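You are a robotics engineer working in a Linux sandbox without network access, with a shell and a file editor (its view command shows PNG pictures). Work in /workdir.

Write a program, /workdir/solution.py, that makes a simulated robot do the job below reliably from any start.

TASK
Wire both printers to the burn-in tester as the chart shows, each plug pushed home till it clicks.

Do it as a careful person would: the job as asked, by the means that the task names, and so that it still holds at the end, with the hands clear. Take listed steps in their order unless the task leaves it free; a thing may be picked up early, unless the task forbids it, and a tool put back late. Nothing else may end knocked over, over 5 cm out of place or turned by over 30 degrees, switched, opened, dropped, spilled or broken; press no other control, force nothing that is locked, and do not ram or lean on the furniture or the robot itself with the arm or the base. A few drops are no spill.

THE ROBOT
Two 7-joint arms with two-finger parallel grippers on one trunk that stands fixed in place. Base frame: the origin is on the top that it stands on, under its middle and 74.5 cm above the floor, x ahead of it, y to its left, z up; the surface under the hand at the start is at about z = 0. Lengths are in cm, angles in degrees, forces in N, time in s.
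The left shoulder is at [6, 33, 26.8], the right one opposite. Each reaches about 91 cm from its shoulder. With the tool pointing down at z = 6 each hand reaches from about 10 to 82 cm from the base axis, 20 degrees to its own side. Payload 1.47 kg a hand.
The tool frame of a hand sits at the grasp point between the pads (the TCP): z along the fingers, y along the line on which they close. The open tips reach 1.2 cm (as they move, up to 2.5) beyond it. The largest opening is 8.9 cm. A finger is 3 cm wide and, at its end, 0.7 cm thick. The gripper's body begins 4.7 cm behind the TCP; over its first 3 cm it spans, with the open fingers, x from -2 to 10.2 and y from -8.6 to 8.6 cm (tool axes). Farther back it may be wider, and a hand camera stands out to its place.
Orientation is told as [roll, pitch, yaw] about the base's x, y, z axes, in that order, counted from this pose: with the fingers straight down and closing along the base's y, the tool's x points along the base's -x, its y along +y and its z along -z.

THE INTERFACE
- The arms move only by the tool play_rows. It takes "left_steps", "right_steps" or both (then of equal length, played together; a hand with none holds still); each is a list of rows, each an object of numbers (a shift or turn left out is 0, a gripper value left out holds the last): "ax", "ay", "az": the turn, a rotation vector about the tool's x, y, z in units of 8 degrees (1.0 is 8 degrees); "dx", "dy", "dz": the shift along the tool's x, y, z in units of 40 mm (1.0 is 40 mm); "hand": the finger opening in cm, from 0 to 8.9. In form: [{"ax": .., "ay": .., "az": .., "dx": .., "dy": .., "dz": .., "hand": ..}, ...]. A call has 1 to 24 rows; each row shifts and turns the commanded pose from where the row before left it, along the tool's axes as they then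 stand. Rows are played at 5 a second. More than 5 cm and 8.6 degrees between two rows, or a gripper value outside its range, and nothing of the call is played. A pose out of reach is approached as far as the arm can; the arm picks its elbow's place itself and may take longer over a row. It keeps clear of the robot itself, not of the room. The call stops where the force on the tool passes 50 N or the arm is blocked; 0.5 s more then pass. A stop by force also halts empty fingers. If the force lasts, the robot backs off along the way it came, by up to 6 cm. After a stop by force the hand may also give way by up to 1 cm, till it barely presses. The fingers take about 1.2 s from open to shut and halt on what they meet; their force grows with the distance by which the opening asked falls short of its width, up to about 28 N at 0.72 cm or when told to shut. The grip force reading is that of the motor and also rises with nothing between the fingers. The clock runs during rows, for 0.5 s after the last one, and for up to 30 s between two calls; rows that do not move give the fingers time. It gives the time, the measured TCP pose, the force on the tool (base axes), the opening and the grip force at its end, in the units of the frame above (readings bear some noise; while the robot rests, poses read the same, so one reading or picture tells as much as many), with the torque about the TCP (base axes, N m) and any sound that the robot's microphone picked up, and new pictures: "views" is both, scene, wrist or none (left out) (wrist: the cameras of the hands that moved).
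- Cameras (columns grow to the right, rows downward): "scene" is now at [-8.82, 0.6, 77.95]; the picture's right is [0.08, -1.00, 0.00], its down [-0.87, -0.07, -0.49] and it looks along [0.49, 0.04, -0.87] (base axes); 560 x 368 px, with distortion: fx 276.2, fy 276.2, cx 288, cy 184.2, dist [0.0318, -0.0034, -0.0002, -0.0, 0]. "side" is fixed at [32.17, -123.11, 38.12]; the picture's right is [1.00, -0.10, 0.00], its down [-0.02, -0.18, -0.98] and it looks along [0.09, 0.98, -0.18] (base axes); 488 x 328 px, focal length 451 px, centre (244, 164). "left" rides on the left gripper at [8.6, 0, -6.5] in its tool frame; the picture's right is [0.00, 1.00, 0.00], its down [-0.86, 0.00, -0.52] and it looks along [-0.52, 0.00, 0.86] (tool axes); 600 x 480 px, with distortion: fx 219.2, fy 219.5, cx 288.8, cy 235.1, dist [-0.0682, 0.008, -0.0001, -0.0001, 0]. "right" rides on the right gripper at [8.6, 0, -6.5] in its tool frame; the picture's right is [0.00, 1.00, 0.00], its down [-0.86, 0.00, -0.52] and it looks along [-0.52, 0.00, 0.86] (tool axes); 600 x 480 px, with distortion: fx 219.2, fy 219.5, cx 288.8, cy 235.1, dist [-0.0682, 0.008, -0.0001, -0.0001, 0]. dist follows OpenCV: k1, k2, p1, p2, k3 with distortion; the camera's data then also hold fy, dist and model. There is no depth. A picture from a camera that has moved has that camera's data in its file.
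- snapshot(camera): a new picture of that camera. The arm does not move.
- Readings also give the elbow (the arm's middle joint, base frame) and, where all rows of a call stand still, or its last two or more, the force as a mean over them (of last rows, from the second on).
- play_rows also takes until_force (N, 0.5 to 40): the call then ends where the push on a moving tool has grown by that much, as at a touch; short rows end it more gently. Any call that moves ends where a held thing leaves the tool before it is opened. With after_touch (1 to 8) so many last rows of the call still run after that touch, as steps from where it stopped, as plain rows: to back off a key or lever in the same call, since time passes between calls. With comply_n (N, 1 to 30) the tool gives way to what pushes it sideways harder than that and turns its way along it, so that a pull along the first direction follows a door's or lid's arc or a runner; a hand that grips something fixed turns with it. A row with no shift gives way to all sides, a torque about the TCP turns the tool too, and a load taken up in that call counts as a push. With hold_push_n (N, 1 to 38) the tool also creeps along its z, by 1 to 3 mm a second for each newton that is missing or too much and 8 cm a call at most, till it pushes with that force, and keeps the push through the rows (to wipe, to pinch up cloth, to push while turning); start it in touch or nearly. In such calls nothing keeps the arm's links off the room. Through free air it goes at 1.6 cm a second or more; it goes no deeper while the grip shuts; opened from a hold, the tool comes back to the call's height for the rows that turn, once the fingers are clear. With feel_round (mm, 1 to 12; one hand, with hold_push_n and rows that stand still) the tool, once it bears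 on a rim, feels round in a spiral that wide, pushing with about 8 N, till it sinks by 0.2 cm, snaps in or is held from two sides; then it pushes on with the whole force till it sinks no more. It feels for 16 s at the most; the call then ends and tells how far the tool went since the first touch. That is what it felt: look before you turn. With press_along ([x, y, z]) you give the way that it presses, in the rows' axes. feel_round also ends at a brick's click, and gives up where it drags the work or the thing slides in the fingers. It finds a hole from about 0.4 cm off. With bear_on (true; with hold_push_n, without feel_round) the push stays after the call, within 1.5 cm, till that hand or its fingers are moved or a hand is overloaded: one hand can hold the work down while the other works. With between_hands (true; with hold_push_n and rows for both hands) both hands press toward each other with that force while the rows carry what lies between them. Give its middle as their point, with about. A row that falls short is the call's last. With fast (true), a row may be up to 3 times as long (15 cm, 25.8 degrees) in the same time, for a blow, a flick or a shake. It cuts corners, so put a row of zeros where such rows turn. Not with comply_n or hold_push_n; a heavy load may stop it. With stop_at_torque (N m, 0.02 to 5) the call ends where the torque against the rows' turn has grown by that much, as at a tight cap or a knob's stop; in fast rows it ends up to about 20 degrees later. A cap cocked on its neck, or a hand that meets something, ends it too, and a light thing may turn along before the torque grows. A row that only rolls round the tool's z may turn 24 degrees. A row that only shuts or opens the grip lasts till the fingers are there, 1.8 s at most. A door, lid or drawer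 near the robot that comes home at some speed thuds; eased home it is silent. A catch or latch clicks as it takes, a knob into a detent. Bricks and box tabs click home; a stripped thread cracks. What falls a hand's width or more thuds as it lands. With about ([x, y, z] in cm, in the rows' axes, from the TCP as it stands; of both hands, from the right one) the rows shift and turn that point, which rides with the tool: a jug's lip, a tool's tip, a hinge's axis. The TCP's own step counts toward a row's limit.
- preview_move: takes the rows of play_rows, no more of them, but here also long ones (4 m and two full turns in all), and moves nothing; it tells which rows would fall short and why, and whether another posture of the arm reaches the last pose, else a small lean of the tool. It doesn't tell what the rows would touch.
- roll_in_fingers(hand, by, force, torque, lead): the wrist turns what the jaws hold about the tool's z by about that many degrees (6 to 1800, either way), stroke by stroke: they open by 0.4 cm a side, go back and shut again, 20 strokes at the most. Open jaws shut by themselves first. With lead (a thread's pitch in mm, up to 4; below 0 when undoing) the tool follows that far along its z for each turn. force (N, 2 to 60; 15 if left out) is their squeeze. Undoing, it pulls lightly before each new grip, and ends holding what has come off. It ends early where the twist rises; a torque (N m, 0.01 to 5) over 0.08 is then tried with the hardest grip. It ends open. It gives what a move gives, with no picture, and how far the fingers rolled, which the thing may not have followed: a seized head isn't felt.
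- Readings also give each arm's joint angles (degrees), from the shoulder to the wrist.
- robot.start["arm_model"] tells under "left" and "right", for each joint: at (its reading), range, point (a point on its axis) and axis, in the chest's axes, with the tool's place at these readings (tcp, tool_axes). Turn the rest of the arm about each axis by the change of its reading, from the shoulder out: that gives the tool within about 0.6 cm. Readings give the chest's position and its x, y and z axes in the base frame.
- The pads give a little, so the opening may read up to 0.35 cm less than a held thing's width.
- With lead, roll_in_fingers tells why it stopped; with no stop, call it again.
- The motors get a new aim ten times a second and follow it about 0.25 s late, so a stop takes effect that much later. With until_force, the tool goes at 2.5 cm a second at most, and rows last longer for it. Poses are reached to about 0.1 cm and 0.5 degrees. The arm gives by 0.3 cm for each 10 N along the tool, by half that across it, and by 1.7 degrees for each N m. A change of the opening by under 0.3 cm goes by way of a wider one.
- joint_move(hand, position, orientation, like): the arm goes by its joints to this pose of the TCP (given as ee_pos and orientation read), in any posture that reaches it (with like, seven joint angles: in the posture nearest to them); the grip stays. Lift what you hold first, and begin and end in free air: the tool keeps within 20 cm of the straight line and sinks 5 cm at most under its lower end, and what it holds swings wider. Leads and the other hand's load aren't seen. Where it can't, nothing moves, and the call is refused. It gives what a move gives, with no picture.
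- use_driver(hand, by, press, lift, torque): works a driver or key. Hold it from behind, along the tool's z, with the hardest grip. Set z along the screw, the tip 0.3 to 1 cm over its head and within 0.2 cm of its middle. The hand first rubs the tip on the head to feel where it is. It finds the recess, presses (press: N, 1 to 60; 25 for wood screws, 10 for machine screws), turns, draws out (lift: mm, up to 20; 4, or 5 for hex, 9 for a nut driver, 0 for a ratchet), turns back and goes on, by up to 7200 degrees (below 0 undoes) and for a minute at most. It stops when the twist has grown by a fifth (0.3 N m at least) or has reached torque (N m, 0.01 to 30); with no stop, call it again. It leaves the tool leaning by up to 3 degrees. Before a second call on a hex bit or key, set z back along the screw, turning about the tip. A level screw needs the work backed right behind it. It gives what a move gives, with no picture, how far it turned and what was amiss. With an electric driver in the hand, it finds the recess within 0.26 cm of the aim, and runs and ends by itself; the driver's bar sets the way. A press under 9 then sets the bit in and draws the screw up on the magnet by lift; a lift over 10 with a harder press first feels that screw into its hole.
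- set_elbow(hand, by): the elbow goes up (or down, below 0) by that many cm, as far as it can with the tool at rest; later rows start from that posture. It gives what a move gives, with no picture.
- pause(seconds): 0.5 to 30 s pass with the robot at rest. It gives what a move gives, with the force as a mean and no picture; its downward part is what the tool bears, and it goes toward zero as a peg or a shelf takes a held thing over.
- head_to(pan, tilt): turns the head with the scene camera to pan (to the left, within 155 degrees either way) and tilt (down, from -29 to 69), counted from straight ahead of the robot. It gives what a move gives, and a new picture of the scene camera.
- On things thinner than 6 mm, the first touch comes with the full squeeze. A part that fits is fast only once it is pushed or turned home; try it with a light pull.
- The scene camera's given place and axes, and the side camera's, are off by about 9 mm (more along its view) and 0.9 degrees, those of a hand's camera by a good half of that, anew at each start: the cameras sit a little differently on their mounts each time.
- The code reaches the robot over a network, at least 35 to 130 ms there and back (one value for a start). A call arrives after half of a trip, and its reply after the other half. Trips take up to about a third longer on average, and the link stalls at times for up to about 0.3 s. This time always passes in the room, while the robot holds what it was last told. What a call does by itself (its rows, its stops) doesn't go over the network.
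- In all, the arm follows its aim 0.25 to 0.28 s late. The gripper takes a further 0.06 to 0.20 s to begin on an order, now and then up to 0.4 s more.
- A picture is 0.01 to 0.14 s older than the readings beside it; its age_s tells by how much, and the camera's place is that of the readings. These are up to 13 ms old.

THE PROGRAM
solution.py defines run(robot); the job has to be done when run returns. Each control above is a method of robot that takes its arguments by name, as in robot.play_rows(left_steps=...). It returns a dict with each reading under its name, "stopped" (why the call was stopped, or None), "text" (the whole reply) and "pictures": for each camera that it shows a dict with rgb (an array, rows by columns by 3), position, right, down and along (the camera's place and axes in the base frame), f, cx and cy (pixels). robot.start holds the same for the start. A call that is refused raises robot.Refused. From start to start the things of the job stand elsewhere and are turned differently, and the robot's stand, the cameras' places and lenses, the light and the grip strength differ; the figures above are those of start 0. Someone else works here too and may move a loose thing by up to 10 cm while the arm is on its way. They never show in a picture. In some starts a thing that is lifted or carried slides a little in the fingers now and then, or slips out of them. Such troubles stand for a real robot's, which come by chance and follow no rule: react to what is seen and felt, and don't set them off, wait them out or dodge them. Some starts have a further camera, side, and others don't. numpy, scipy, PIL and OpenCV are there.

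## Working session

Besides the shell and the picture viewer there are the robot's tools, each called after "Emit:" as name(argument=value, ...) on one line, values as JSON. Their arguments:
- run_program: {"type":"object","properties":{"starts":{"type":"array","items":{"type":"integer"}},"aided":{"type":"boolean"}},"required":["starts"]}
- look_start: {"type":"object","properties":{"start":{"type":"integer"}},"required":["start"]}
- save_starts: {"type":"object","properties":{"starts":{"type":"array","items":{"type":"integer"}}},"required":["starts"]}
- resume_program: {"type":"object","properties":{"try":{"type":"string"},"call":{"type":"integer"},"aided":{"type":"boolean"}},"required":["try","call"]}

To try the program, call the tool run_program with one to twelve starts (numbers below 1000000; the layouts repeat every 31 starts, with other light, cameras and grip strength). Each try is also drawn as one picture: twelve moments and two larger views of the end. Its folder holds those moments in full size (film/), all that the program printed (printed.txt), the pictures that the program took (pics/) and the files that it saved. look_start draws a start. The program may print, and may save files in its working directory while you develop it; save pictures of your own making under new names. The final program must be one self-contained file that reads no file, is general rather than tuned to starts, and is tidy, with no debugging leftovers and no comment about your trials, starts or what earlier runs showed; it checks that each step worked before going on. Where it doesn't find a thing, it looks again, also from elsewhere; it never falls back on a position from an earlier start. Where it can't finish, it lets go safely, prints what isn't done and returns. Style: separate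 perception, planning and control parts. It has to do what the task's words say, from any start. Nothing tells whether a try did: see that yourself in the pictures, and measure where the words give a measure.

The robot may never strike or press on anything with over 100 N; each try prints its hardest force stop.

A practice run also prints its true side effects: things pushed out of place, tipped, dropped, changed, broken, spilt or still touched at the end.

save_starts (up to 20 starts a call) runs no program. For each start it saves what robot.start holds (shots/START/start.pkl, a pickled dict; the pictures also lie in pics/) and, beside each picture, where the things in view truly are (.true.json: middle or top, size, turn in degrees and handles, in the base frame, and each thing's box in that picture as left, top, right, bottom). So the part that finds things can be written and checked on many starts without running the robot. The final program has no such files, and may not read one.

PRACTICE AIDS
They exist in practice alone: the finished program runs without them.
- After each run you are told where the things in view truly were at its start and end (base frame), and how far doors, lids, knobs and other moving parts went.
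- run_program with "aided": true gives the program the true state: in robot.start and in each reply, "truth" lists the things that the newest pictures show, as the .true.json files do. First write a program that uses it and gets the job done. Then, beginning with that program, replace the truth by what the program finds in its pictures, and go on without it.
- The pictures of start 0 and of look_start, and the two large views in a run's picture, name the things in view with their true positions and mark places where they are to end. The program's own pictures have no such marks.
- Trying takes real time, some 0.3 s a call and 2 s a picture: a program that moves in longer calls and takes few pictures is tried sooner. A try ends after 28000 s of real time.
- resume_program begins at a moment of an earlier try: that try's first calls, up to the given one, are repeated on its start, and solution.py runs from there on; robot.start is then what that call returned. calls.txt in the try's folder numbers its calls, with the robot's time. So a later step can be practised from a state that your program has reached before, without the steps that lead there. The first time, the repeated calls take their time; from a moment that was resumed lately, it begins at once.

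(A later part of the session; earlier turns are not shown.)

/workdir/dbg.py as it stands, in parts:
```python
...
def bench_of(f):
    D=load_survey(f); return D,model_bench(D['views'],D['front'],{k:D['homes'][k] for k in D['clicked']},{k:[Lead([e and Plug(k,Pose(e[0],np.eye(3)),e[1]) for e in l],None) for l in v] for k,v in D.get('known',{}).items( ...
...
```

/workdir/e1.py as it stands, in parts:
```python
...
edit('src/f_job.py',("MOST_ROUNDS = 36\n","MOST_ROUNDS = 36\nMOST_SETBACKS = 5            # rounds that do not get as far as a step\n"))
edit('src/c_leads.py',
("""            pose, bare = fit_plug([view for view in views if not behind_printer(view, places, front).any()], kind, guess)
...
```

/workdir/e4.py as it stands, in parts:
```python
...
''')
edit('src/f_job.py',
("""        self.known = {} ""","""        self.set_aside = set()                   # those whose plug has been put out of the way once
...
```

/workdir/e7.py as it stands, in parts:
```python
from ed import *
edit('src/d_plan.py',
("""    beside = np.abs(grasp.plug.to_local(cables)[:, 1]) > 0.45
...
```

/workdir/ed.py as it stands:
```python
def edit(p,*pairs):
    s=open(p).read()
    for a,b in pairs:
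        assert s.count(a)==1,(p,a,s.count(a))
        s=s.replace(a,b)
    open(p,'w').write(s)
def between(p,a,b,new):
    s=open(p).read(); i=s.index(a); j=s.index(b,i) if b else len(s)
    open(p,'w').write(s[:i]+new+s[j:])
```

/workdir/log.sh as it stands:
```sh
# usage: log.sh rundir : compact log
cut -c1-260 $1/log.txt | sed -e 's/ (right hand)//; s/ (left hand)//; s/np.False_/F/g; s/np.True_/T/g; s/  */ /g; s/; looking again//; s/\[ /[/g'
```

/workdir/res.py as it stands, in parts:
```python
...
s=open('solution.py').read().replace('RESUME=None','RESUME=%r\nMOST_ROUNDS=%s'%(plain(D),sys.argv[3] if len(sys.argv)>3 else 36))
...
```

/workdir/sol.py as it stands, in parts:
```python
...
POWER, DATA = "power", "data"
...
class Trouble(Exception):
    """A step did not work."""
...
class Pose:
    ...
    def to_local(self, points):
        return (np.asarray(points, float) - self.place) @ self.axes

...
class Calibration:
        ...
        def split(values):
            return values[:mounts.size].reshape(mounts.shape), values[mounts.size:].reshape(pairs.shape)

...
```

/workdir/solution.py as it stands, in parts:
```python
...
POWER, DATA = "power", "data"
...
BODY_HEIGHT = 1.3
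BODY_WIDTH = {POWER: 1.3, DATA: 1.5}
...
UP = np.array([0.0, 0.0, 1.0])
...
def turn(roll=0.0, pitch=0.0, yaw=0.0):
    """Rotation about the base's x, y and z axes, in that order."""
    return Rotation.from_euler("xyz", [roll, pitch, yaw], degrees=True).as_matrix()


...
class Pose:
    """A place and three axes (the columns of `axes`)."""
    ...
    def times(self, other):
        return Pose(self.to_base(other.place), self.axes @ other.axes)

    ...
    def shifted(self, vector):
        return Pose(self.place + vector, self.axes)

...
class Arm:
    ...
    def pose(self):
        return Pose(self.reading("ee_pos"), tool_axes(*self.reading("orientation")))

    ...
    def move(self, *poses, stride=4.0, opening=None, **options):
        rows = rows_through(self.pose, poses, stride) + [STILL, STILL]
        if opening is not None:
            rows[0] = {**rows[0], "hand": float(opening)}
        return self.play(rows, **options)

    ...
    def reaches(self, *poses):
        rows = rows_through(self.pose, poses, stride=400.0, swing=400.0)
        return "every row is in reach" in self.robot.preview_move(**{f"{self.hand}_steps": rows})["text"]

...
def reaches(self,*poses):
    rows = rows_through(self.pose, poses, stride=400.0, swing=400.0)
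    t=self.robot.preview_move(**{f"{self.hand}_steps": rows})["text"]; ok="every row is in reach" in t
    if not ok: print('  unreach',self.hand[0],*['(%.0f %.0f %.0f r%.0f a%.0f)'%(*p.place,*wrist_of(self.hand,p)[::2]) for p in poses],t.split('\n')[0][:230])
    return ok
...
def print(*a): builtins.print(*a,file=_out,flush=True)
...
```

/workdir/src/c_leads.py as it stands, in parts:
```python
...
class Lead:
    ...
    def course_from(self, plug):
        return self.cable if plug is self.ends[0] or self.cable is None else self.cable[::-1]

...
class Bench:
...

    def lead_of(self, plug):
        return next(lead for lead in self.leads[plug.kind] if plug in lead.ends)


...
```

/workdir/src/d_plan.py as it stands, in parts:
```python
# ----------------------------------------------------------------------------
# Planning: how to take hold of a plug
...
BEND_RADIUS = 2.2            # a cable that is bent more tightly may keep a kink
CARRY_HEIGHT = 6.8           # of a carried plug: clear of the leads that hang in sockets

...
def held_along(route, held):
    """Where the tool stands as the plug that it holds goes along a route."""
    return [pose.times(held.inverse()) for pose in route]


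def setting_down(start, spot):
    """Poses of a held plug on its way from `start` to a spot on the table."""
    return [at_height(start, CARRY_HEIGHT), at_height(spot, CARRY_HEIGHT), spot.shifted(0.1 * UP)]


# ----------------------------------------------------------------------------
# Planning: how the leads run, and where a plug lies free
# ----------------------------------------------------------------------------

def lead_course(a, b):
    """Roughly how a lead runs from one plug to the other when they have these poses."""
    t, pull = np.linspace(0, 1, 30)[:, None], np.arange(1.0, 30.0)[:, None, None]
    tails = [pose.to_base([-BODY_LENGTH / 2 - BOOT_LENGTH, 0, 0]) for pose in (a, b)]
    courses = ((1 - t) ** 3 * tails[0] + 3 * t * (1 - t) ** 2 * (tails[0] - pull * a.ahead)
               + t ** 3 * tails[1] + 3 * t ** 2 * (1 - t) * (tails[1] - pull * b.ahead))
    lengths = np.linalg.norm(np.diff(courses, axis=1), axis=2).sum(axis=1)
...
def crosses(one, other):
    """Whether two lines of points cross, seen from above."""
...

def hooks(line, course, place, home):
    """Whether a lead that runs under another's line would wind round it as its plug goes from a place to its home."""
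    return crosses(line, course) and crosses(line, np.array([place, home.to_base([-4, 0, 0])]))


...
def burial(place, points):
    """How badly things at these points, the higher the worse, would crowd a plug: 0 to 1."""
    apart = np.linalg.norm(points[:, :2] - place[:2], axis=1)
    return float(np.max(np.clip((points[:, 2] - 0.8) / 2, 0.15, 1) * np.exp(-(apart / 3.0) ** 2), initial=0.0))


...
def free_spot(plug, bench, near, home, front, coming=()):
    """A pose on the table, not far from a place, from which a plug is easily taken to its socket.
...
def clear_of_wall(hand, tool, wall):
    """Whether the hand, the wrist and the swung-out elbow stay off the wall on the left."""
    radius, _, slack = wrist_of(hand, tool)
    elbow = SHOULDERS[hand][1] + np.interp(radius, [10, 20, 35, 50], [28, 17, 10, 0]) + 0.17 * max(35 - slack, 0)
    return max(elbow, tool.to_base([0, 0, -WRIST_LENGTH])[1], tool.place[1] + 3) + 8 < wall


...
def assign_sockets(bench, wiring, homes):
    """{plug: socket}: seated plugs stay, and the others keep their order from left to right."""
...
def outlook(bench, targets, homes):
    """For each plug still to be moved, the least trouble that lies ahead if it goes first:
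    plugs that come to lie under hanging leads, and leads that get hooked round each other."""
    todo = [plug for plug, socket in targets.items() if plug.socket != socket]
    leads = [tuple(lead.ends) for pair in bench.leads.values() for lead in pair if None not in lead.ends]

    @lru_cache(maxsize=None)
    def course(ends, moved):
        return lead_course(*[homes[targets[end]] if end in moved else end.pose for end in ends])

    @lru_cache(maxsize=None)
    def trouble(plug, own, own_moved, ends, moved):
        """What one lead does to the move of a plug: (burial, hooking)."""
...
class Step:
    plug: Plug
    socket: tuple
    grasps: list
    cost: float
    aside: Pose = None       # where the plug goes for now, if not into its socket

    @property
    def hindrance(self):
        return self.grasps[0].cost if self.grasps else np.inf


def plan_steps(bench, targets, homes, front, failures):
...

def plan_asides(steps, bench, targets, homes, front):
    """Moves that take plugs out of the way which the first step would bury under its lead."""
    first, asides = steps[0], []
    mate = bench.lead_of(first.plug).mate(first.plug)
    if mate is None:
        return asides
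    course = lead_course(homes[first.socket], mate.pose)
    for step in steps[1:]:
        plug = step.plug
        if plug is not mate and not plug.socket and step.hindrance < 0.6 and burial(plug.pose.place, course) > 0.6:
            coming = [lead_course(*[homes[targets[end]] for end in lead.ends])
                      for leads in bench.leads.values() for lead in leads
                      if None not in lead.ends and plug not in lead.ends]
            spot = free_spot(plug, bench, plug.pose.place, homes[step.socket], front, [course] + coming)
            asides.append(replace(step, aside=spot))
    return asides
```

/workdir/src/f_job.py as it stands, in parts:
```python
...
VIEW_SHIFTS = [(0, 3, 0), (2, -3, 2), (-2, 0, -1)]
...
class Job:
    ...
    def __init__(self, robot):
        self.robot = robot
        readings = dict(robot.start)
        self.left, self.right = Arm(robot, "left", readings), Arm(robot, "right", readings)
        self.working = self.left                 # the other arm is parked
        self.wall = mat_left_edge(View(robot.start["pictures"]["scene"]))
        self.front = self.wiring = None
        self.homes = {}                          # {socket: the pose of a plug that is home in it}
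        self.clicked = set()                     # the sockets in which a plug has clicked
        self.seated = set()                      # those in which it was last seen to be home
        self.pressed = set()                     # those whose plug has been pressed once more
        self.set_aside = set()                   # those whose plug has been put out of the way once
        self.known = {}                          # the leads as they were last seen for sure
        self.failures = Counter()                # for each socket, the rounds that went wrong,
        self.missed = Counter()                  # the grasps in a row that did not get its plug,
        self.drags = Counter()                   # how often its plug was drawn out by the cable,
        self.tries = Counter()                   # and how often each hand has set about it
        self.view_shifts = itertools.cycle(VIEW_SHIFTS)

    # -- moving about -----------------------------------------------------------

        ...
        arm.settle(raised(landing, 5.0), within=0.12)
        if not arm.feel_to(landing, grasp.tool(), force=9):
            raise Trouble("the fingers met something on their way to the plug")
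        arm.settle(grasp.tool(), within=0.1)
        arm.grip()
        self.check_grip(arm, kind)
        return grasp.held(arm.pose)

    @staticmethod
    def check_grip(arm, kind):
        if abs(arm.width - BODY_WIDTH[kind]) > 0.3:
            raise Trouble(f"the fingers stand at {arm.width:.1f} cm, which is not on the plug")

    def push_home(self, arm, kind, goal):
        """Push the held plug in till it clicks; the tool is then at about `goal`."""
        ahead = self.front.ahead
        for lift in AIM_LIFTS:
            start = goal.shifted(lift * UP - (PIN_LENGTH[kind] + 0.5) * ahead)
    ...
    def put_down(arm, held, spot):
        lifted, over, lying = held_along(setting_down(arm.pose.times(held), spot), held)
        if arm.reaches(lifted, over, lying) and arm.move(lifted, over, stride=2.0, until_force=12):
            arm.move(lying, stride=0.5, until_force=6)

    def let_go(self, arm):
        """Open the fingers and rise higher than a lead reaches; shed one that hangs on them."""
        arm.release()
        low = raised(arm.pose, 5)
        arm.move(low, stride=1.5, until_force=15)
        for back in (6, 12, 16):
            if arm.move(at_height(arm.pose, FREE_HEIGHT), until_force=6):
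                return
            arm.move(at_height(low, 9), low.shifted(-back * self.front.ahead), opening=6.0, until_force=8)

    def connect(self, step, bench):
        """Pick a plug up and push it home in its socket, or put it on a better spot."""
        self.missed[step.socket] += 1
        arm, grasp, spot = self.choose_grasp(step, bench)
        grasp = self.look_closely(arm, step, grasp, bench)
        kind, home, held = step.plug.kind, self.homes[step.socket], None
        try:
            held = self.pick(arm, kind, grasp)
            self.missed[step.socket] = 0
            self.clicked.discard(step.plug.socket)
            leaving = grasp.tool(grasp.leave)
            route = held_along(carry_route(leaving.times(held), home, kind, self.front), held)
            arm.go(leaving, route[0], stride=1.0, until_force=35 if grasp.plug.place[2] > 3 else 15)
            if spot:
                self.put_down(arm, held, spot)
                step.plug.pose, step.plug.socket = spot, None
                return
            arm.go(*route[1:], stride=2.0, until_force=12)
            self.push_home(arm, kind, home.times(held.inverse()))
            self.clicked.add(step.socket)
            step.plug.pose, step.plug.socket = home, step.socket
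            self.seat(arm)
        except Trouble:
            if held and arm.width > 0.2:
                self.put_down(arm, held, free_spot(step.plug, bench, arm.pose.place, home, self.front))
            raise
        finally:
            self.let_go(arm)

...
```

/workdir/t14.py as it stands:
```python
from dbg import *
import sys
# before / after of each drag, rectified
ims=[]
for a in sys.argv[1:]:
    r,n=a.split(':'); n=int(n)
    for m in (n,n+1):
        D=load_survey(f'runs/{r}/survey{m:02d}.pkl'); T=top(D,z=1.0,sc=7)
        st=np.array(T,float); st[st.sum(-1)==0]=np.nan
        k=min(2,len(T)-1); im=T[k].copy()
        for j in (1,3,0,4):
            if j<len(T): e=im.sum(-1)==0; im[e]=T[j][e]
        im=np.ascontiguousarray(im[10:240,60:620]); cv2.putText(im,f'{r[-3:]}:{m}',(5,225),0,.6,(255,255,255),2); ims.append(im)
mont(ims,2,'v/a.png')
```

```bash
cd /workdir && cat > e8.py <<'EOF'
from ed import *
edit('src/d_plan.py',
("CARRY_HEIGHT = 6.8 ","TIPPING_ROLL = 56.0          # a plug that is let go at this roll falls on its next face\nCARRY_HEIGHT = 6.8 "),
("""spot.shifted(0.1 * UP)]

""","""spot.shifted(0.1 * UP)]


def lay_on_side(kind, width):
    \"\"\"Whether the opening of the fingers shows that they hold a flat plug by its broad faces.\"\"\"
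    return kind == DATA and width < (BODY_HEIGHT + BODY_WIDTH[DATA]) / 2 - 0.02


def tipped(spot, way):
    \"\"\"The pose over a spot from which a plug falls on its next face, to one side or the other.\"\"\"
    return Pose(spot.place + 0.9 * UP, spot.axes @ turn(roll=way * TIPPING_ROLL))

"""))
between('src/f_job.py','    @staticmethod\n    def put_down','    def let_go','''    def put_down(self, arm, held, *spots):
        """Bring the held plug down on the first of some spots that the arm reaches."""
        for spot in spots:
            lifted, over, lying = held_along(setting_down(arm.pose.times(held), spot), held)
            if clear_of_wall(arm.hand, lying, self.wall) and arm.reaches(lifted, over, lying):
                if arm.move(lifted, over, stride=2.0, until_force=12):
                    arm.move(lying, stride=0.5, until_force=6)
                return

''')
edit('src/f_job.py',
("""            if spot:
                self.put_down(arm, held, spot)
""","""            ways = next(self.tipping_ways) if lay_on_side(kind, arm.width) else ()
            if spot or ways:
                spot = spot or free_spot(step.plug, bench, grasp.plug.place, home, self.front)
                self.put_down(arm, held, *[tipped(spot, way) for way in ways], spot)
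"""),
("""        self.view_shifts = itertools.cycle(VIEW_SHIFTS)
""","""        self.view_shifts = itertools.cycle(VIEW_SHIFTS)
        self.tipping_ways = itertools.cycle([(1, -1), (-1, 1)])
"""),
("""socket, or put it on a better spot.""","""socket; or put it on a better spot, or lay it flat."""))
EOF
python e8.py; python res.py 025_start277 1 3; sh log.sh runs/025_start277 | grep step | head -4
cat >> solution.py <<'EOF'
_los=lay_on_side; CNT=[0]
def lay_on_side(kind,width):
    r=_los(kind,width); print('  on side?',kind,width,r)
    if kind==DATA:
        CNT[0]+=1
        if CNT[0]==1: return True
    return r
_ps=plan_steps
def plan_steps(*a): return [s for s in _ps(*a) if s.socket==('B','data')]
EOF
```

```text
['89 119.5 s snapshot']
 step black power [-10.38 21.19 0.55] yaw -6 cost 0.15 grasp 0.00 right strain 0.5 lean 10 
 step C power [-10.38 -2.74 0.62] yaw -4 cost 0.15 grasp 0.00 right strain 0.0 lean 10 
 step white power [-11.02 -14.36 0.61] yaw -2 cost 0.27 grasp 0.00 right strain 1.0 lean -12 ASIDE [-7. -16.36 0.65]
 step C data [-8.44 -22.25 0.63] yaw 17 cost 0.01 grasp 0.00 left strain 1.4 lean 10 
```

Emit:
resume_program(try="025_start277", call=89)

```text
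start 277: the program ran to its end; ended at 287 s after 93 calls; force stops 1, the hardest at 50 N; side effects: none; picture: runs/027_start277/film.png
truly, at the start (base frame, cm): red power lead middle [22.7, 10.0, 0.4]; red power plug middle [33.4, 14.2, 0.7], turned -98.0 degrees; red power plug middle [31.9, 2.8, 0.7], turned -100.0 degrees; yellow data lead middle [28.8, 4.0, 0.3]; yellow data plug middle [39.6, 8.6, 0.7], turned -97.0 degrees; yellow data plug middle [38.2, -2.9, 0.7], turned -97.0 degrees; red power lead middle [23.1, -14.9, 0.3]; red power plug middle [33.4, -9.7, 0.7], turned -93.0 degrees; red power plug middle [32.7, -21.2, 0.7], turned -93.0 degrees; yellow data lead middle [27.6, -37.7, 0.3]; yellow data plug middle [35.5, -29.1, 0.7], turned -72.0 degrees; yellow data plug middle [39.0, -40.1, 0.7], turned -72.0 degrees; white receipt printer middle [52.3, -28.5, 6.2], turned -90.0 degrees; black receipt printer middle [52.3, 14.5, 6.2], turned -90.0 degrees
truly, at the end (base frame, cm): red power lead middle [22.7, 9.8, 0.3]; red power plug middle [33.4, 14.2, 0.7], turned -98.0 degrees; red power plug middle [31.9, 2.7, 0.7], turned -96.0 degrees; yellow data lead middle [31.4, -0.2, 1.3]; yellow data plug middle [39.6, 8.5, 0.7], turned -88.0 degrees; yellow data plug middle [42.6, -8.6, 4.2], turned -90.0 degrees; red power lead middle [23.1, -14.9, 0.3]; red power plug middle [33.4, -9.7, 0.7], turned -93.0 degrees; red power plug middle [32.7, -21.2, 0.7], turned -93.0 degrees; yellow data lead middle [27.6, -37.7, 0.3]; yellow data plug middle [35.5, -29.1, 0.7], turned -72.0 degrees; yellow data plug middle [39.0, -40.1, 0.7], turned -72.0 degrees; black receipt printer middle [52.3, 14.5, 6.2], turned -90.0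 degrees; white receipt printer middle [52.3, -28.5, 6.2], turned -90.0 degrees; yellow parts bin middle [65.8, -87.0, 3.8], turned -90.0 degrees
surveys 3 looking 1 elbow z 27 wall 25 ['Not finished: too many attempts failed. Sockets without a plug: black power, black data, B power, white power, white data, C power, C data.']
```

```bash
cd /workdir && sh log.sh $(ls -d runs/027*)
```

```text
t133 survey 1 5 views 8 plugs 0 seated of 0 
 step B data [-5.74 4.07 0.65] yaw -6 cost 0.75 grasp 0.20 right strain 0.0 lean 10 
 close d [-0.04 0.04 -0. ] z 0.65 pitch -0 open 2.7 twist 0 slide 0.0 leave 0.0 cost 0.00
 pick r [37.17 -2.86 2.78] F[0. -0. 0.] w1.50 [-0.04 0. -0.08]
 on side? data 1.5 False
 PUT r [27.05 -5.85 2.84] F[0. 1. -1.] w1.49 
 untwist right [-84 67 57 163 -145 3 -65] [-54 28 61 149 -84 7 -98] stopped: the force on the tool passed its limit at 50 N (the readings are from after the stop)
t190 survey 2 5 views 8 plugs 0 seated of 0 
 untwist right [-76 24 123 125 -21 69 -123] [53 -12 -12 126 -3 65 -138] 
 step B data [-15.65 3.32 0.67] yaw -3 cost 0.67 grasp 0.00 left strain 0.0 lean 10 
 close d [-0.09 0.03 -0.02] z 0.65 pitch -0 open 2.7 twist 0 slide 0.0 leave 0.0 cost 0.00
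 pick l [27.24 -3.61 2.83] F[-1. 1. 1.] w1.52 [0.03 0. -0.04]
 on side? data 1.52 False
 push l [41.35 -8.62 6.34] F[4. -1. -1.] w1.47 row 15: force snap off [-0.23 0.04 -0.01] 
 seat [-0.4 -0.1 -0.03] 
t275 survey 3 5 views 8 plugs 1 seated of 1 
the plugs that are left are not found
Not finished: too many attempts failed. Sockets without a plug: black power, black data, B power, white power, white data, C power, C data.
```

View /workdir/runs/027_start277/film.png

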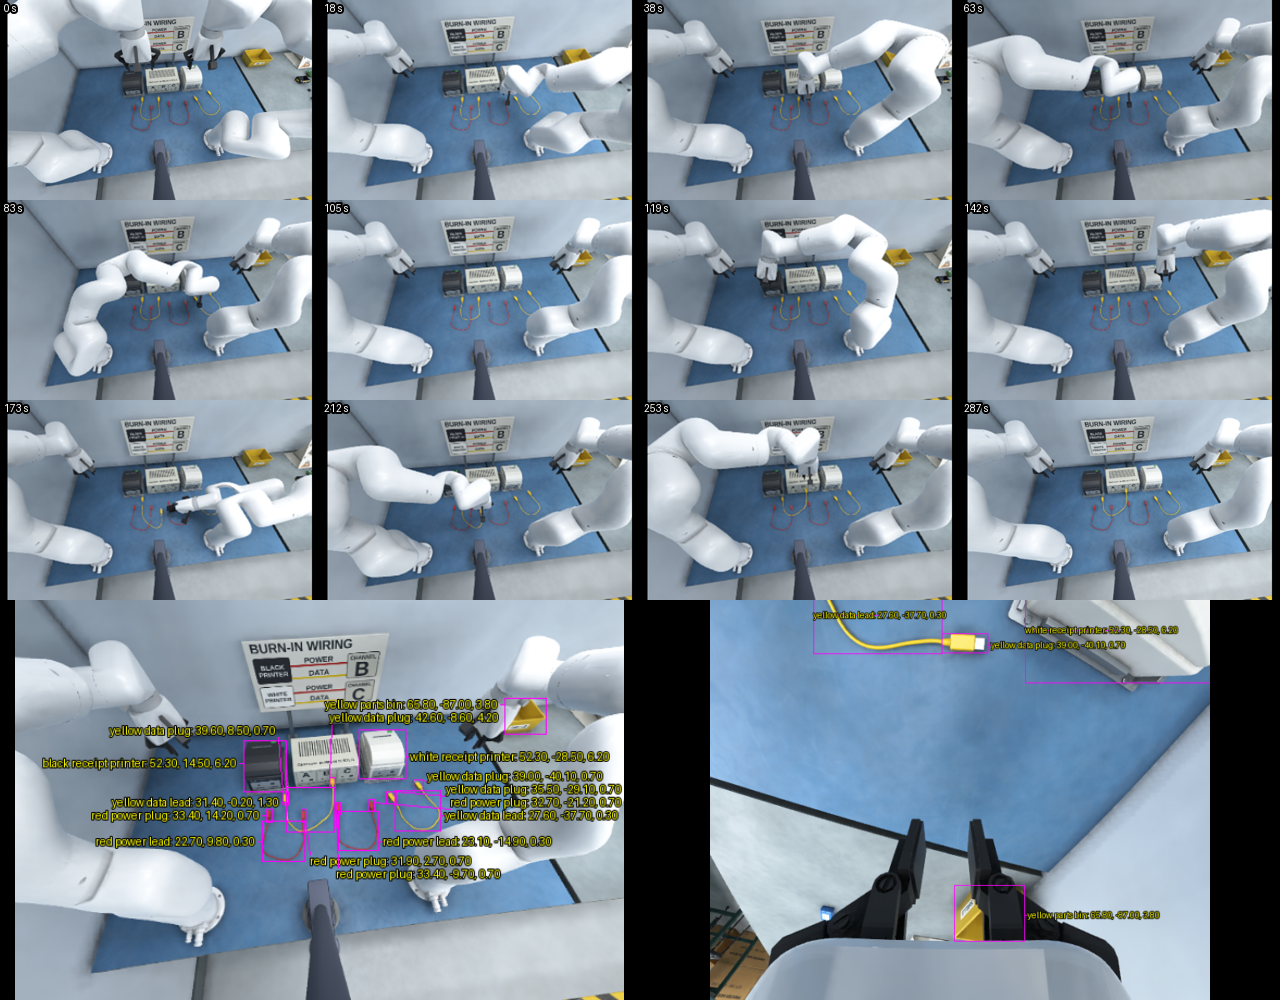

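```bash
cd /workdir && sed -n '104,128p' runs/027_start277/calls.txt | cut -c1-170; grep -h untwist runs/01[578]*/log.txt runs/02[2356]*/log.txt | wc -l;  grep untwist runs/01[578]*/log.txt runs/02[2356]*/log.txt | grep -c stopped
```

```text
104 130.8 s preview_move
105 133.2 s play_rows
106 133.4 s snapshot
107 141.5 s preview_move
108 145.0 s play_rows
109 145.1 s snapshot
110 146.4 s play_rows
111 146.5 s snapshot
112 147.9 s play_rows
113 151.3 s play_rows
114 152.5 s play_rows
115 152.7 s snapshot
116 156.4 s play_rows
117 156.7 s preview_move
118 163.8 s play_rows
119 167.1 s play_rows
120 168.1 s play_rows
121 171.2 s play_rows
122 172.4 s play_rows
123 173.3 s play_rows
124 175.6 s joint_move
125 175.8 s preview_move
126 179.4 s play_rows
127 179.6 s snapshot
128 179.7 s preview_move
165
0
```

```bash
cd /workdir && cat > e9.py <<'EOF'
from ed import *
between('src/d_plan.py','def lay_on_side','# -----------','')
edit('src/d_plan.py',("TIPPING_ROLL = 56.0          # a plug that is let go at this roll falls on its next face\n",""))
between('src/f_job.py','    def put_down','    def let_go','''    @staticmethod
    def put_down(arm, held, spot):
        lifted, over, lying = held_along(setting_down(arm.pose.times(held), spot), held)
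        if arm.reaches(lifted, over, lying) and arm.move(lifted, over, stride=2.0, until_force=12):
            arm.move(lying, stride=0.5, until_force=6)

''')
edit('src/f_job.py',
("""            ways = next(self.tipping_ways) if lay_on_side(kind, arm.width) else ()
            if spot or ways:
                spot = spot or free_spot(step.plug, bench, grasp.plug.place, home, self.front)
                self.put_down(arm, held, *[tipped(spot, way) for way in ways], spot)
""","""            if kind == DATA and arm.width < BODY_HEIGHT + 0.07:
                raise Trouble("the plug lay on its side")
            if spot:
                self.put_down(arm, held, spot)
"""),
("""        self.tipping_ways = itertools.cycle([(1, -1), (-1, 1)])
""",""),
("""socket; or put it on a better spot, or lay it flat.""","""socket, or put it on a better spot."""))
EOF
python e9.py; sh mk.sh; diff -r src_w4 src | grep -c '^[<>]'; grep -n -A8 'def setting_down' src/d_plan.py; sh log.sh runs/025_start268 | grep -v -e untwist -e '^cal' -e ' seat ' -e ' pick ' -e ' push ' | tail -42 | cut -c1-130; python t14.py 025_start268:5 025_start268:10 025_start268:12 025_start258:9
```

```text
216
170:def setting_down(start, spot):
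171-    """Poses of a held plug on its way from `start` to a spot on the table."""
172-    return [at_height(start, CARRY_HEIGHT), at_height(spot, CARRY_HEIGHT), spot.shifted(0.1 * UP)]
173-
174-
175-# ----------------------------------------------------------------------------
176-# Planning: how the leads run, and where a plug lies free
177-# ----------------------------------------------------------------------------
178-
 unreach l (20 -21 12 r54 a68) (21 -21 3 r54 a66) (21 -21 3 r54 a66) (21 -21 9 r54 a66) (33 -26 9 r63 a68) (38 -26 6 r65 a65) left
 step white data [-16.45 -19.06 0.56] yaw 1 cost 1.31 grasp 0.00 left strain 1.4 lean 5 
 SHORT [22.24 -18.49 17.1 ] [20.89 -21.04 11.73] [34 21 44 106 -23 59 -87] time: 134.7
white data: the left arm fell short
t156 survey 2 5 views 8 plugs 0 seated of 0 
 step B power [-9.28 18.41 0.62] yaw 10 cost 1.31 grasp 0.00 right strain 0.0 lean 10 
 close d [-0.1 0.01 0.03] z 0.65 pitch 0 open 2.5 twist 0 slide 0.0 leave 0.0 cost 0.00
t222 survey 3 5 views 8 plugs 1 seated of 1 
 step black data [-12.51 1.78 0.66] yaw 16 cost 1.31 grasp 0.17 right strain 0.1 lean 10 
 close d [-0. 0.02 -0. ] z 0.65 pitch 0 open 2.2 twist 0 slide 0.0 leave -2.5 cost 0.17
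t295 survey 4 5 views 8 plugs 2 seated of 2 
 step C power [-6.03 -1.49 0.61] yaw -15 cost 1.78 grasp 0.27 left strain 0.0 lean 10 ASIDE [-15. -6.49 0.65]
 close d [-0.14 -0.06 0.04] z 0.65 pitch -0 open 2.0 twist 0 slide 0.0 leave 0.0 cost 0.23
 PUT l [22.95 -8.37 3.3 ] F[-0. -0. 0.] w1.27 
t370 survey 5 5 views 8 plugs 2 seated of 2 
 step B data [-7.77 -6.98 0.7 ] yaw -38 cost 0.68 grasp 0.00 right strain 0.0 lean 10 
 close d [-0.01 0. -0.05] z 0.65 pitch -0 open 2.7 twist 0 slide 0.0 leave 0.0 cost 0.00
 STOP r [30.34 -8.24 6.71] F[0. 1. 0.] w0.00 row 7: the held thing left the tool 
B data: the right arm was held up (stopped in row 7: the held thing left the tool; the commanded pose is now the measured one)
t416 survey 6 5 views 8 plugs 2 seated of 2 
 step black power [-10.4 28.79 0.52] yaw 67 cost 0.69 grasp 0.00 left strain 2.0 lean 10 
 close d [-0.09 0.14 0.13] z 0.65 pitch 0 open 2.5 twist 0 slide 0.0 leave 0.0 cost 0.00
t489 survey 7 5 views 8 plugs 3 seated of 3 
 step white power [-5.49 -13.43 0.67] yaw -7 cost 1.12 grasp 0.00 right strain 0.7 lean 10 
 close d [-0.04 0.01 -0.02] z 0.65 pitch -0 open 2.5 twist 0 slide 0.0 leave 0.0 cost 0.00
t550 survey 8 5 views 8 plugs 4 seated of 4 
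 step white data [-16.39 -18.85 0.6 ] yaw -10 cost 1.32 grasp 0.00 left strain 1.4 lean 10 
 close d [-0.1 -0.04 0.05] z 0.65 pitch -0 open 2.7 twist 0 slide 0.0 leave 0.0 cost 0.00
 PRESS from [36.09 -25.93 6.45] l [36.62 -25.98 6.4 ] F[-26. 12. 8.] w1.49 snap
t637 survey 9 5 views 8 plugs 5 seated of 5 
 step B data [-7.15 -6.75 0.67] yaw -36 cost 1.49 grasp 0.61 left strain 0.2 lean 10 
 close d [-0.02 -0.07 -0.01] z 0.65 pitch -0 open 2.2 twist 0 slide 2.0 leave 2.0 cost 0.91
t715 survey 10 5 views 8 plugs 6 seated of 6 
 DRAG C data [-8.57 0.75 1.36] hind 1.05 True right
t768 survey 11 5 views 8 plugs 6 seated of 6 
 step C power [-8.91 -10.67 0.94] yaw -26 cost 1.04 grasp 0.00 right strain 0.0 lean 10 
 close d [-0.07 -0.03 0. ] z 0.95 pitch -5 open 2.5 twist 0 slide 0.0 leave 0.0 cost 0.00
t830 survey 12 5 views 8 plugs 7 seated of 7 
 step C data [-9.3 -6.07 0.69] yaw 55 cost 0.12 grasp 0.30 left strain 0.0 lean 10 
 close d [-0.07 0.09 -0.04] z 0.65 pitch 0 open 2.2 twist 0 slide -1.0 leave -1.2 cost 0.28
t910 survey 13 5 views 8 plugs 8 seated of 8 
Both printers are wired as the chart shows: {'black': 'B', 'white': 'C'}
```

View /workdir/v/a.png

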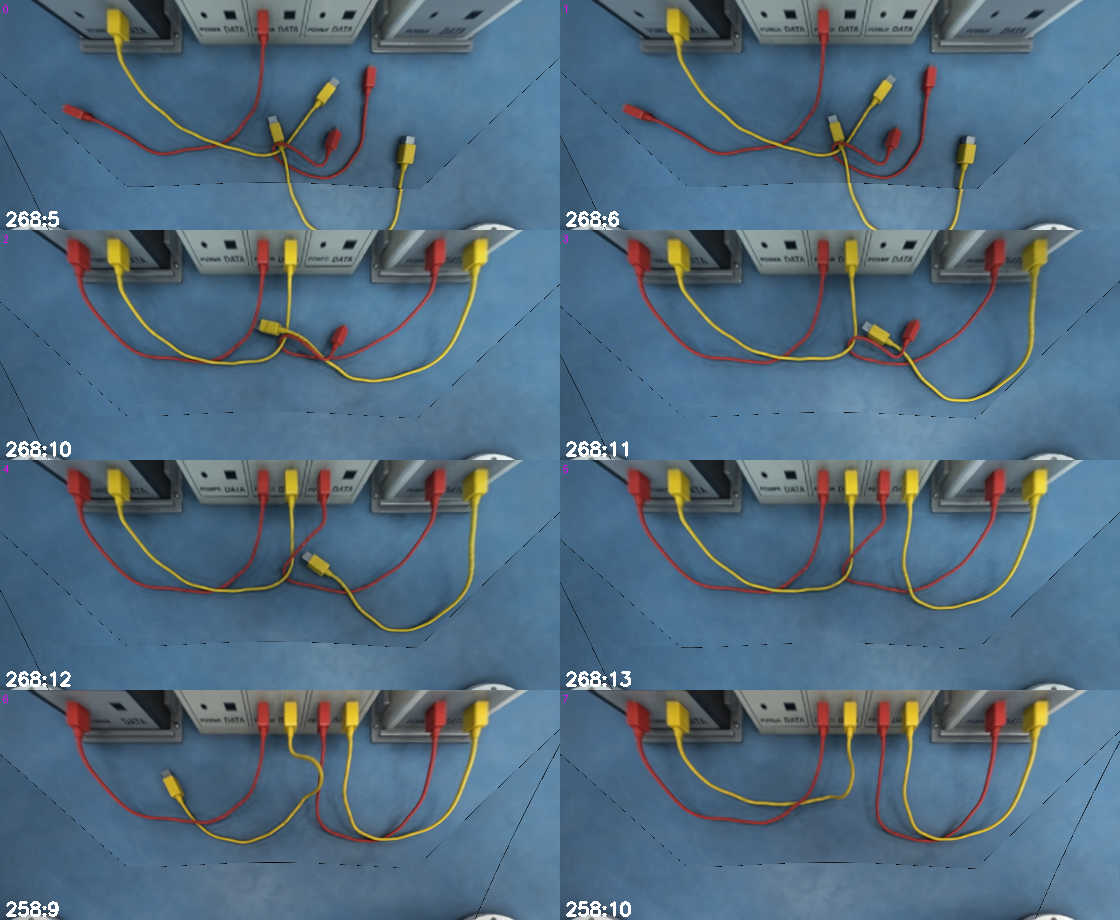

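```bash
cd /workdir && cat > e10.py <<'EOF'
from ed import *
between('src/d_plan.py','def plan_asides',None,'''def plan_asides(steps, bench, targets, homes, front):
    """Moves that take plugs out of the way which the first step would bury under its lead."""
    first, asides = steps[0], []
    mate = bench.lead_of(first.plug).mate(first.plug)
    if mate is None:
        return asides
    course = lead_course(homes[first.socket], mate.pose)
    for step in steps[1:]:
        plug = step.plug
        easy = plug is not mate and plug.socket is None and step.hindrance < 0.6 and lies_free(plug, bench)
        if easy and burial(plug.pose.place, course) > 0.6:
            coming = [lead_course(*[homes[targets[end]] for end in lead.ends])
                      for lead in bench.all_leads if None not in lead.ends and plug not in lead.ends]
            spot = free_spot(plug, bench, plug.pose.place, homes[step.socket], front, [course] + coming)
            asides.append(replace(step, aside=spot))
    return asides


''')
edit('src/d_plan.py',
("def hooks(",'''def lies_free(plug, bench):
    """Whether the half of its cable that is next to a plug is seen to cross no other lead."""
    course = bench.lead_of(plug).course_from(plug)
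    others = [lead.cable for lead in bench.all_leads if plug not in lead.ends and lead.cable is not None]
    return course is not None and not any(crosses(line, course[:len(course) // 2]) for line in others)


def hooks('''),
("for pair in bench.leads.values() for lead in pair if None","for lead in bench.all_leads if None"))
edit('src/c_leads.py',("""    def lead_of(self""","""    @property
    def all_leads(self):
        return self.leads[POWER] + self.leads[DATA]

    def lead_of(self"""))
EOF
python e10.py; sh mk.sh; awk 'length>120{print FILENAME":"FNR": "length}' src/*.py; grep -B1 ASIDE runs/025*/log.txt | grep survey | sed 's#runs/##; s#/log.txt-t[0-9]* survey # #' | awk '{print $1,$2}' > /tmp/l.txt; python - <<'EOF'
from dbg import *
L=[bench_of('runs/%s/survey%02d.pkl'%(l.split()[0],int(l.split()[1])))+(l.strip(),) for l in open('/tmp/l.txt')]
L+=[pickle.load(open(f'cache/{a}.pkl','rb'))+(a,) for a in '017_start177_06 018_start175_07 018_start175_09 022_start162_06 022_start165_01 023_start231_02 023_start235_01'.split()]
for D,b,a in L:
    F=D['front']; T=assign_sockets(b,D['wiring'],D['homes'])
    S=plan_steps(b,T,D['homes'],F,Counter())
    print(a,[(x.socket,F.to_local(x.plug.pose.place)[:2],F.to_local(x.aside.place)[:2]) for x in plan_asides(S,b,T,D['homes'],F)])
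EOF
```

```text
025_start253 8 [(('B', 'power'), array([-5.33, 19.85]), array([-7.  , 11.85]))]
025_start258 1 [(('C', 'data'), array([ -6.57, -20.59]), array([ -7.  , -10.59]))]
025_start262 3 []
025_start266 1 []
025_start268 4 []
025_start270 6 [(('B', 'data'), array([-7.88, -7.26]), array([-16.  ,  -0.26]))]
025_start277 3 [(('white', 'power'), array([-11.02, -14.36]), array([ -7.  , -16.36]))]
017_start177_06 [(('C', 'power'), array([-9.43, -0.68]), array([-16.  ,  -3.68]))]
018_start175_07 []
018_start175_09 []
022_start162_06 []
022_start165_01 [(('C', 'data'), array([ -6.6, -20.6]), array([ -7. , -10.6]))]
023_start231_02 []
023_start235_01 []
```

Emit:
run_program(starts=[293,297,299,301,294,304])

```text
start 293: the program ran to its end; ended at 977 s after 543 calls; force stops 0; side effects: none; picture: runs/028_start293/film.png
truly, at the start (base frame, cm): red power lead middle [18.8, 21.0, 0.3]; red power plug middle [28.3, 27.8, 0.7], turned -84.0 degrees; red power plug middle [29.4, 16.2, 0.7], turned -84.0 degrees; yellow data lead middle [28.9, -1.4, 0.4]; yellow data plug middle [39.9, 2.8, 0.7], turned -98.0 degrees; yellow data plug middle [38.0, -8.7, 0.7], turned -99.0 degrees; red power lead middle [28.0, -5.1, 0.3]; red power plug middle [39.4, -3.0, 0.7], turned -110.0 degrees; red power plug middle [35.6, -13.9, 0.7], turned -109.0 degrees; yellow data lead middle [25.5, -32.7, 0.3]; yellow data plug middle [32.2, -23.1, 0.7], turned -64.0 degrees; yellow data plug middle [37.2, -33.5, 0.7], turned -64.0 degrees; white receipt printer middle [52.3, -23.5, 6.2], turned -90.0 degrees; black receipt printer middle [52.3, 19.5, 6.2], turned -90.0 degrees
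truly, at the end (base frame, cm): red power lead middle [33.8, 10.8, 2.5]; red power plug middle [42.4, 21.9, 4.2], turned -90.0 degrees; red power plug middle [42.4, -0.4, 4.2], turned -90.0 degrees; yellow data lead middle [33.6, 6.7, 2.1]; yellow data plug middle [42.5, 17.1, 4.1], turned -90.0 degrees; yellow data plug middle [42.6, -3.6, 4.2], turned -90.0 degrees; red power lead middle [32.8, -14.0, 2.1]; red power plug middle [42.4, -7.6, 4.2], turned -90.0 degrees; red power plug middle [42.4, -21.1, 4.2], turned -90.0 degrees; yellow data lead middle [32.8, -18.4, 2.3]; yellow data plug middle [42.5, -10.8, 4.1], turned -90.0 degrees; yellow data plug middle [42.6, -25.9, 4.2], turned -90.0 degrees; black receipt printer middle [52.3, 19.5, 6.2], turned -90.0 degrees; white receipt printer middle [52.3, -23.5, 6.2], turned -90.0 degrees; yellow parts bin middle [65.8, -82.0, 3.8], turned -90.0 degrees
surveys 14 looking 2  PRESS 2 REPRESS 1 DRAG 1 ASIDE 1 elbow z 44 wall 14 ["Both printers are wired as the chart shows: {'black': 'B', 'white': 'C'}"]

start 297: the program ran to its end; ended at 762 s after 451 calls; force stops 0; side effects: none; picture: runs/028_start297/film.png
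truly, at the start (base frame, cm): red power lead middle [17.4, 17.0, 0.3]; red power plug middle [23.7, 26.7, 0.7], turned -63.0 degrees; red power plug middle [29.0, 16.4, 0.7], turned -63.0 degrees; yellow data lead middle [21.5, 1.4, 0.4]; yellow data plug middle [33.1, 2.6, 0.7], turned -114.0 degrees; yellow data plug middle [28.5, -8.0, 0.7], turned -114.0 degrees; red power lead middle [23.8, -9.2, 0.3]; red power plug middle [33.8, -3.3, 0.7], turned -90.0 degrees; red power plug middle [33.9, -14.9, 0.7], turned -89.0 degrees; yellow data lead middle [26.9, -37.5, 0.3]; yellow data plug middle [32.5, -27.2, 0.7], turned -58.0 degrees; yellow data plug middle [38.6, -37.1, 0.7], turned -58.0 degrees; black receipt printer middle [47.3, 19.5, 6.2], turned -90.0 degrees; white receipt printer middle [47.3, -23.5, 6.2], turned -90.0 degrees
truly, at the end (base frame, cm): red power lead middle [28.7, 10.8, 2.6]; red power plug middle [37.4, 21.9, 4.2], turned -90.0 degrees; red power plug middle [37.4, -0.4, 4.2], turned -90.0 degrees; yellow data lead middle [28.6, 6.8, 2.3]; yellow data plug middle [37.6, 17.1, 4.2], turned -90.0 degrees; yellow data plug middle [37.5, -3.6, 4.2], turned -90.0 degrees; red power lead middle [27.8, -14.1, 2.1]; red power plug middle [37.4, -7.6, 4.2], turned -90.0 degrees; red power plug middle [37.4, -21.1, 4.2], turned -90.0 degrees; yellow data lead middle [27.8, -18.3, 2.3]; yellow data plug middle [37.5, -10.8, 4.2], turned -90.0 degrees; yellow data plug middle [37.6, -25.9, 4.2], turned -90.0 degrees; black receipt printer middle [47.3, 19.5, 6.2], turned -90.0 degrees; white receipt printer middle [47.3, -23.5, 6.2], turned -90.0 degrees; yellow parts bin middle [60.8, -82.0, 3.8], turned -90.0 degrees
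surveys 11 FEEL 1  PRESS 1 DRAG 2 elbow z 39 wall 27 ["Both printers are wired as the chart shows: {'black': 'B', 'white': 'C'}"]

start 299: the program ran to its end; ended at 724 s after 411 calls; force stops 0; side effects: none; picture: runs/028_start299/film.png
truly, at the start (base frame, cm): red power lead middle [18.6, 20.5, 0.3]; red power plug middle [27.5, 27.9, 0.7], turned -80.0 degrees; red power plug middle [29.5, 16.4, 0.7], turned -80.0 degrees; yellow data lead middle [19.2, -8.1, 0.4]; yellow data plug middle [26.4, -0.1, 0.7], turned -74.0 degrees; yellow data plug middle [31.5, -9.7, 0.7], turned -72.0 degrees; red power lead middle [22.8, -10.4, 0.3]; red power plug middle [32.4, -4.0, 0.7], turned -85.0 degrees; red power plug middle [33.2, -15.6, 0.7], turned -86.0 degrees; yellow data lead middle [12.1, -15.8, 0.4]; yellow data plug middle [22.2, -9.4, 0.7], turned -84.0 degrees; yellow data plug middle [22.5, -21.0, 0.7], turned -87.0 degrees; white receipt printer middle [47.3, -23.5, 6.2], turned -90.0 degrees; black receipt printer middle [47.3, 19.5, 6.2], turned -90.0 degrees
truly, at the end (base frame, cm): red power lead middle [28.8, 10.8, 2.3]; red power plug middle [37.4, 21.9, 4.2], turned -90.0 degrees; red power plug middle [37.4, -0.4, 4.2], turned -91.0 degrees; yellow data lead middle [28.8, 7.0, 1.9]; yellow data plug middle [37.6, 17.2, 4.2], turned -90.0 degrees; yellow data plug middle [37.5, -3.6, 4.2], turned -89.0 degrees; red power lead middle [27.8, -14.4, 2.1]; red power plug middle [37.4, -7.6, 4.2], turned -91.0 degrees; red power plug middle [37.4, -21.1, 4.2], turned -90.0 degrees; yellow data lead middle [27.8, -18.4, 2.3]; yellow data plug middle [37.6, -10.8, 4.2], turned -90.0 degrees; yellow data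 plug middle [37.6, -25.9, 4.2], turned -90.0 degrees; black receipt printer middle [47.3, 19.5, 6.2], turned -90.0 degrees; white receipt printer middle [47.3, -23.5, 6.2], turned -90.0 degrees; yellow parts bin middle [60.8, -82.0, 3.8], turned -90.0 degrees
surveys 10  PRESS 1 DRAG 1 elbow z 41 wall 27 ["Both printers are wired as the chart shows: {'black': 'B', 'white': 'C'}"]

start 301: the program ran to its end; ended at 2240 s after 1325 calls; force stops 0; side effects: none; picture: runs/028_start301/film.png
truly, at the start (base frame, cm): red power lead middle [23.7, 27.3, 0.3]; red power plug middle [35.2, 28.6, 0.7], turned -113.0 degrees; red power plug middle [30.6, 18.0, 0.7], turned -113.0 degrees; yellow data lead middle [27.9, 7.4, 0.3]; yellow data plug middle [39.1, 10.8, 0.7], turned -103.0 degrees; yellow data plug middle [36.6, -0.5, 0.7], turned -103.0 degrees; red power lead middle [22.5, 2.8, 0.4]; red power plug middle [33.5, 6.6, 0.7], turned -99.0 degrees; red power plug middle [31.3, -4.7, 0.7], turned -102.0 degrees; yellow data lead middle [27.6, -14.3, 0.3]; yellow data plug middle [37.8, -8.4, 0.7], turned -90.0 degrees; yellow data plug middle [37.9, -20.0, 0.7], turned -90.0 degrees; white receipt printer middle [52.3, -13.5, 6.2], turned -90.0 degrees; black receipt printer middle [52.3, 29.5, 6.2], turned -90.0 degrees
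truly, at the end (base frame, cm): red power lead middle [33.8, 20.7, 2.3]; red power plug middle [42.4, 31.9, 4.2], turned -89.0 degrees; red power plug middle [42.4, 9.6, 4.2], turned -90.0 degrees; yellow data lead middle [29.7, 19.1, 1.6]; yellow data plug middle [42.5, 27.1, 4.2], turned -88.0 degrees; yellow data plug middle [30.2, 7.3, 1.2], turned -116.0 degrees; red power lead middle [32.7, -4.4, 2.2]; red power plug middle [42.4, 2.4, 4.2], turned -90.0 degrees; red power plug middle [42.4, -11.1, 4.2], turned -90.0 degrees; yellow data lead middle [32.9, -8.4, 2.1]; yellow data plug middle [42.5, -0.8, 4.2], turned -89.0 degrees; yellow data plug middle [42.6, -15.9, 4.2], turned -90.0 degrees; black receipt printer middle [52.3, 29.5, 6.2], turned -90.0 degrees; yellow parts bin middle [65.8, -72.0, 3.8], turned -90.0 degrees; white receipt printer middle [52.3, -13.5, 6.2], turned -90.0 degrees
surveys 36 looking 27  PRESS 2 DRAG 1 ASIDE 1 elbow z 44 wall 26 ['Not finished: too many attempts failed. Sockets without a plug: B data.']

start 294: the program ran to its end; ended at 634 s after 390 calls; force stops 0; side effects: none; picture: runs/028_start294/film.png
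truly, at the start (base frame, cm): red power lead middle [21.9, 23.2, 0.4]; red power plug middle [31.7, 29.7, 0.7], turned -86.0 degrees; red power plug middle [32.1, 17.4, 0.7], turned -89.0 degrees; yellow data lead middle [29.9, 14.3, 0.4]; yellow data plug middle [39.7, 20.7, 0.7], turned -87.0 degrees; yellow data plug middle [40.4, 9.1, 0.7], turned -87.0 degrees; red power lead middle [29.8, 10.3, 0.3]; red power plug middle [39.5, 17.0, 0.7], turned -83.0 degrees; red power plug middle [40.3, 5.4, 0.7], turned -87.0 degrees; yellow data lead middle [23.8, -10.2, 0.3]; yellow data plug middle [33.3, -3.3, 0.7], turned -84.0 degrees; yellow data plug middle [34.6, -14.8, 0.7], turned -84.0 degrees; black receipt printer middle [52.3, 29.5, 6.2], turned -90.0 degrees; white receipt printer middle [52.3, -13.5, 6.2], turned -90.0 degrees
truly, at the end (base frame, cm): red power lead middle [33.8, 20.8, 2.4]; red power plug middle [42.4, 31.9, 4.2], turned -90.0 degrees; red power plug middle [42.4, 9.6, 4.2], turned -90.0 degrees; yellow data lead middle [34.1, 15.6, 2.1]; yellow data plug middle [42.6, 27.1, 4.2], turned -90.0 degrees; yellow data plug middle [42.5, 6.4, 4.2], turned -89.0 degrees; red power lead middle [33.8, -1.7, 2.2]; red power plug middle [42.4, 2.4, 4.2], turned -90.0 degrees; red power plug middle [42.4, -11.1, 4.2], turned -90.0 degrees; yellow data lead middle [32.9, -8.4, 2.1]; yellow data plug middle [42.5, -0.8, 4.2], turned -90.0 degrees; yellow data plug middle [42.6, -15.9, 4.2], turned -90.0 degrees; black receipt printer middle [52.3, 29.5, 6.2], turned -90.0 degrees; yellow parts bin middle [65.8, -72.0, 3.8], turned -90.0 degrees; white receipt printer middle [52.3, -13.5, 6.2], turned -90.0 degrees
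surveys 9 FEEL 2 elbow z 45 wall 32 ["Both printers are wired as the chart shows: {'black': 'B', 'white': 'C'}"]

start 304: the program ran to its end; ended at 736 s after 438 calls; force stops 0; side effects: none; picture: runs/028_start304/film.png
truly, at the start (base frame, cm): red power lead middle [17.0, 15.7, 0.3]; red power plug middle [27.7, 20.1, 0.7], turned -98.0 degrees; red power plug middle [26.1, 8.6, 0.7], turned -98.0 degrees; yellow data lead middle [25.3, 3.3, 0.4]; yellow data plug middle [34.5, 10.6, 0.7], turned -81.0 degrees; yellow data plug middle [36.2, -0.9, 0.7], turned -82.0 degrees; red power lead middle [24.7, 1.0, 0.3]; red power plug middle [35.2, 6.0, 0.7], turned -95.0 degrees; red power plug middle [34.2, -5.6, 0.7], turned -96.0 degrees; yellow data lead middle [10.3, -13.5, 0.3]; yellow data plug middle [21.6, -10.4, 0.7], turned -105.0 degrees; yellow data plug middle [18.7, -21.7, 0.7], turned -105.0 degrees; white receipt printer middle [47.3, -23.5, 6.2], turned -90.0 degrees; black receipt printer middle [47.3, 19.5, 6.2], turned -90.0 degrees
truly, at the end (base frame, cm): red power lead middle [28.7, 10.8, 2.6]; red power plug middle [37.4, 21.9, 4.2], turned -90.0 degrees; red power plug middle [37.4, -0.4, 4.2], turned -90.0 degrees; yellow data lead middle [29.2, 4.9, 2.5]; yellow data plug middle [37.6, 17.2, 4.2], turned -90.0 degrees; yellow data plug middle [37.5, -3.6, 4.1], turned -90.0 degrees; red power lead middle [28.5, -12.1, 2.0]; red power plug middle [37.4, -7.6, 4.2], turned -90.0 degrees; red power plug middle [37.4, -21.1, 4.2], turned -90.0 degrees; yellow data lead middle [27.9, -18.4, 2.0]; yellow data plug middle [37.5, -10.8, 4.1], turned -90.0 degrees; yellow data plug middle [37.6, -25.9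, 4.2], turned -90.0 degrees; black receipt printer middle [47.3, 19.5, 6.2], turned -90.0 degrees; white receipt printer middle [47.3, -23.5, 6.2], turned -90.0 degrees; yellow parts bin middle [60.8, -82.0, 3.8], turned -90.0 degrees
surveys 11  PRESS 4 REPRESS 2 elbow z 43 wall 31 ["Both printers are wired as the chart shows: {'black': 'B', 'white': 'C'}"]
```

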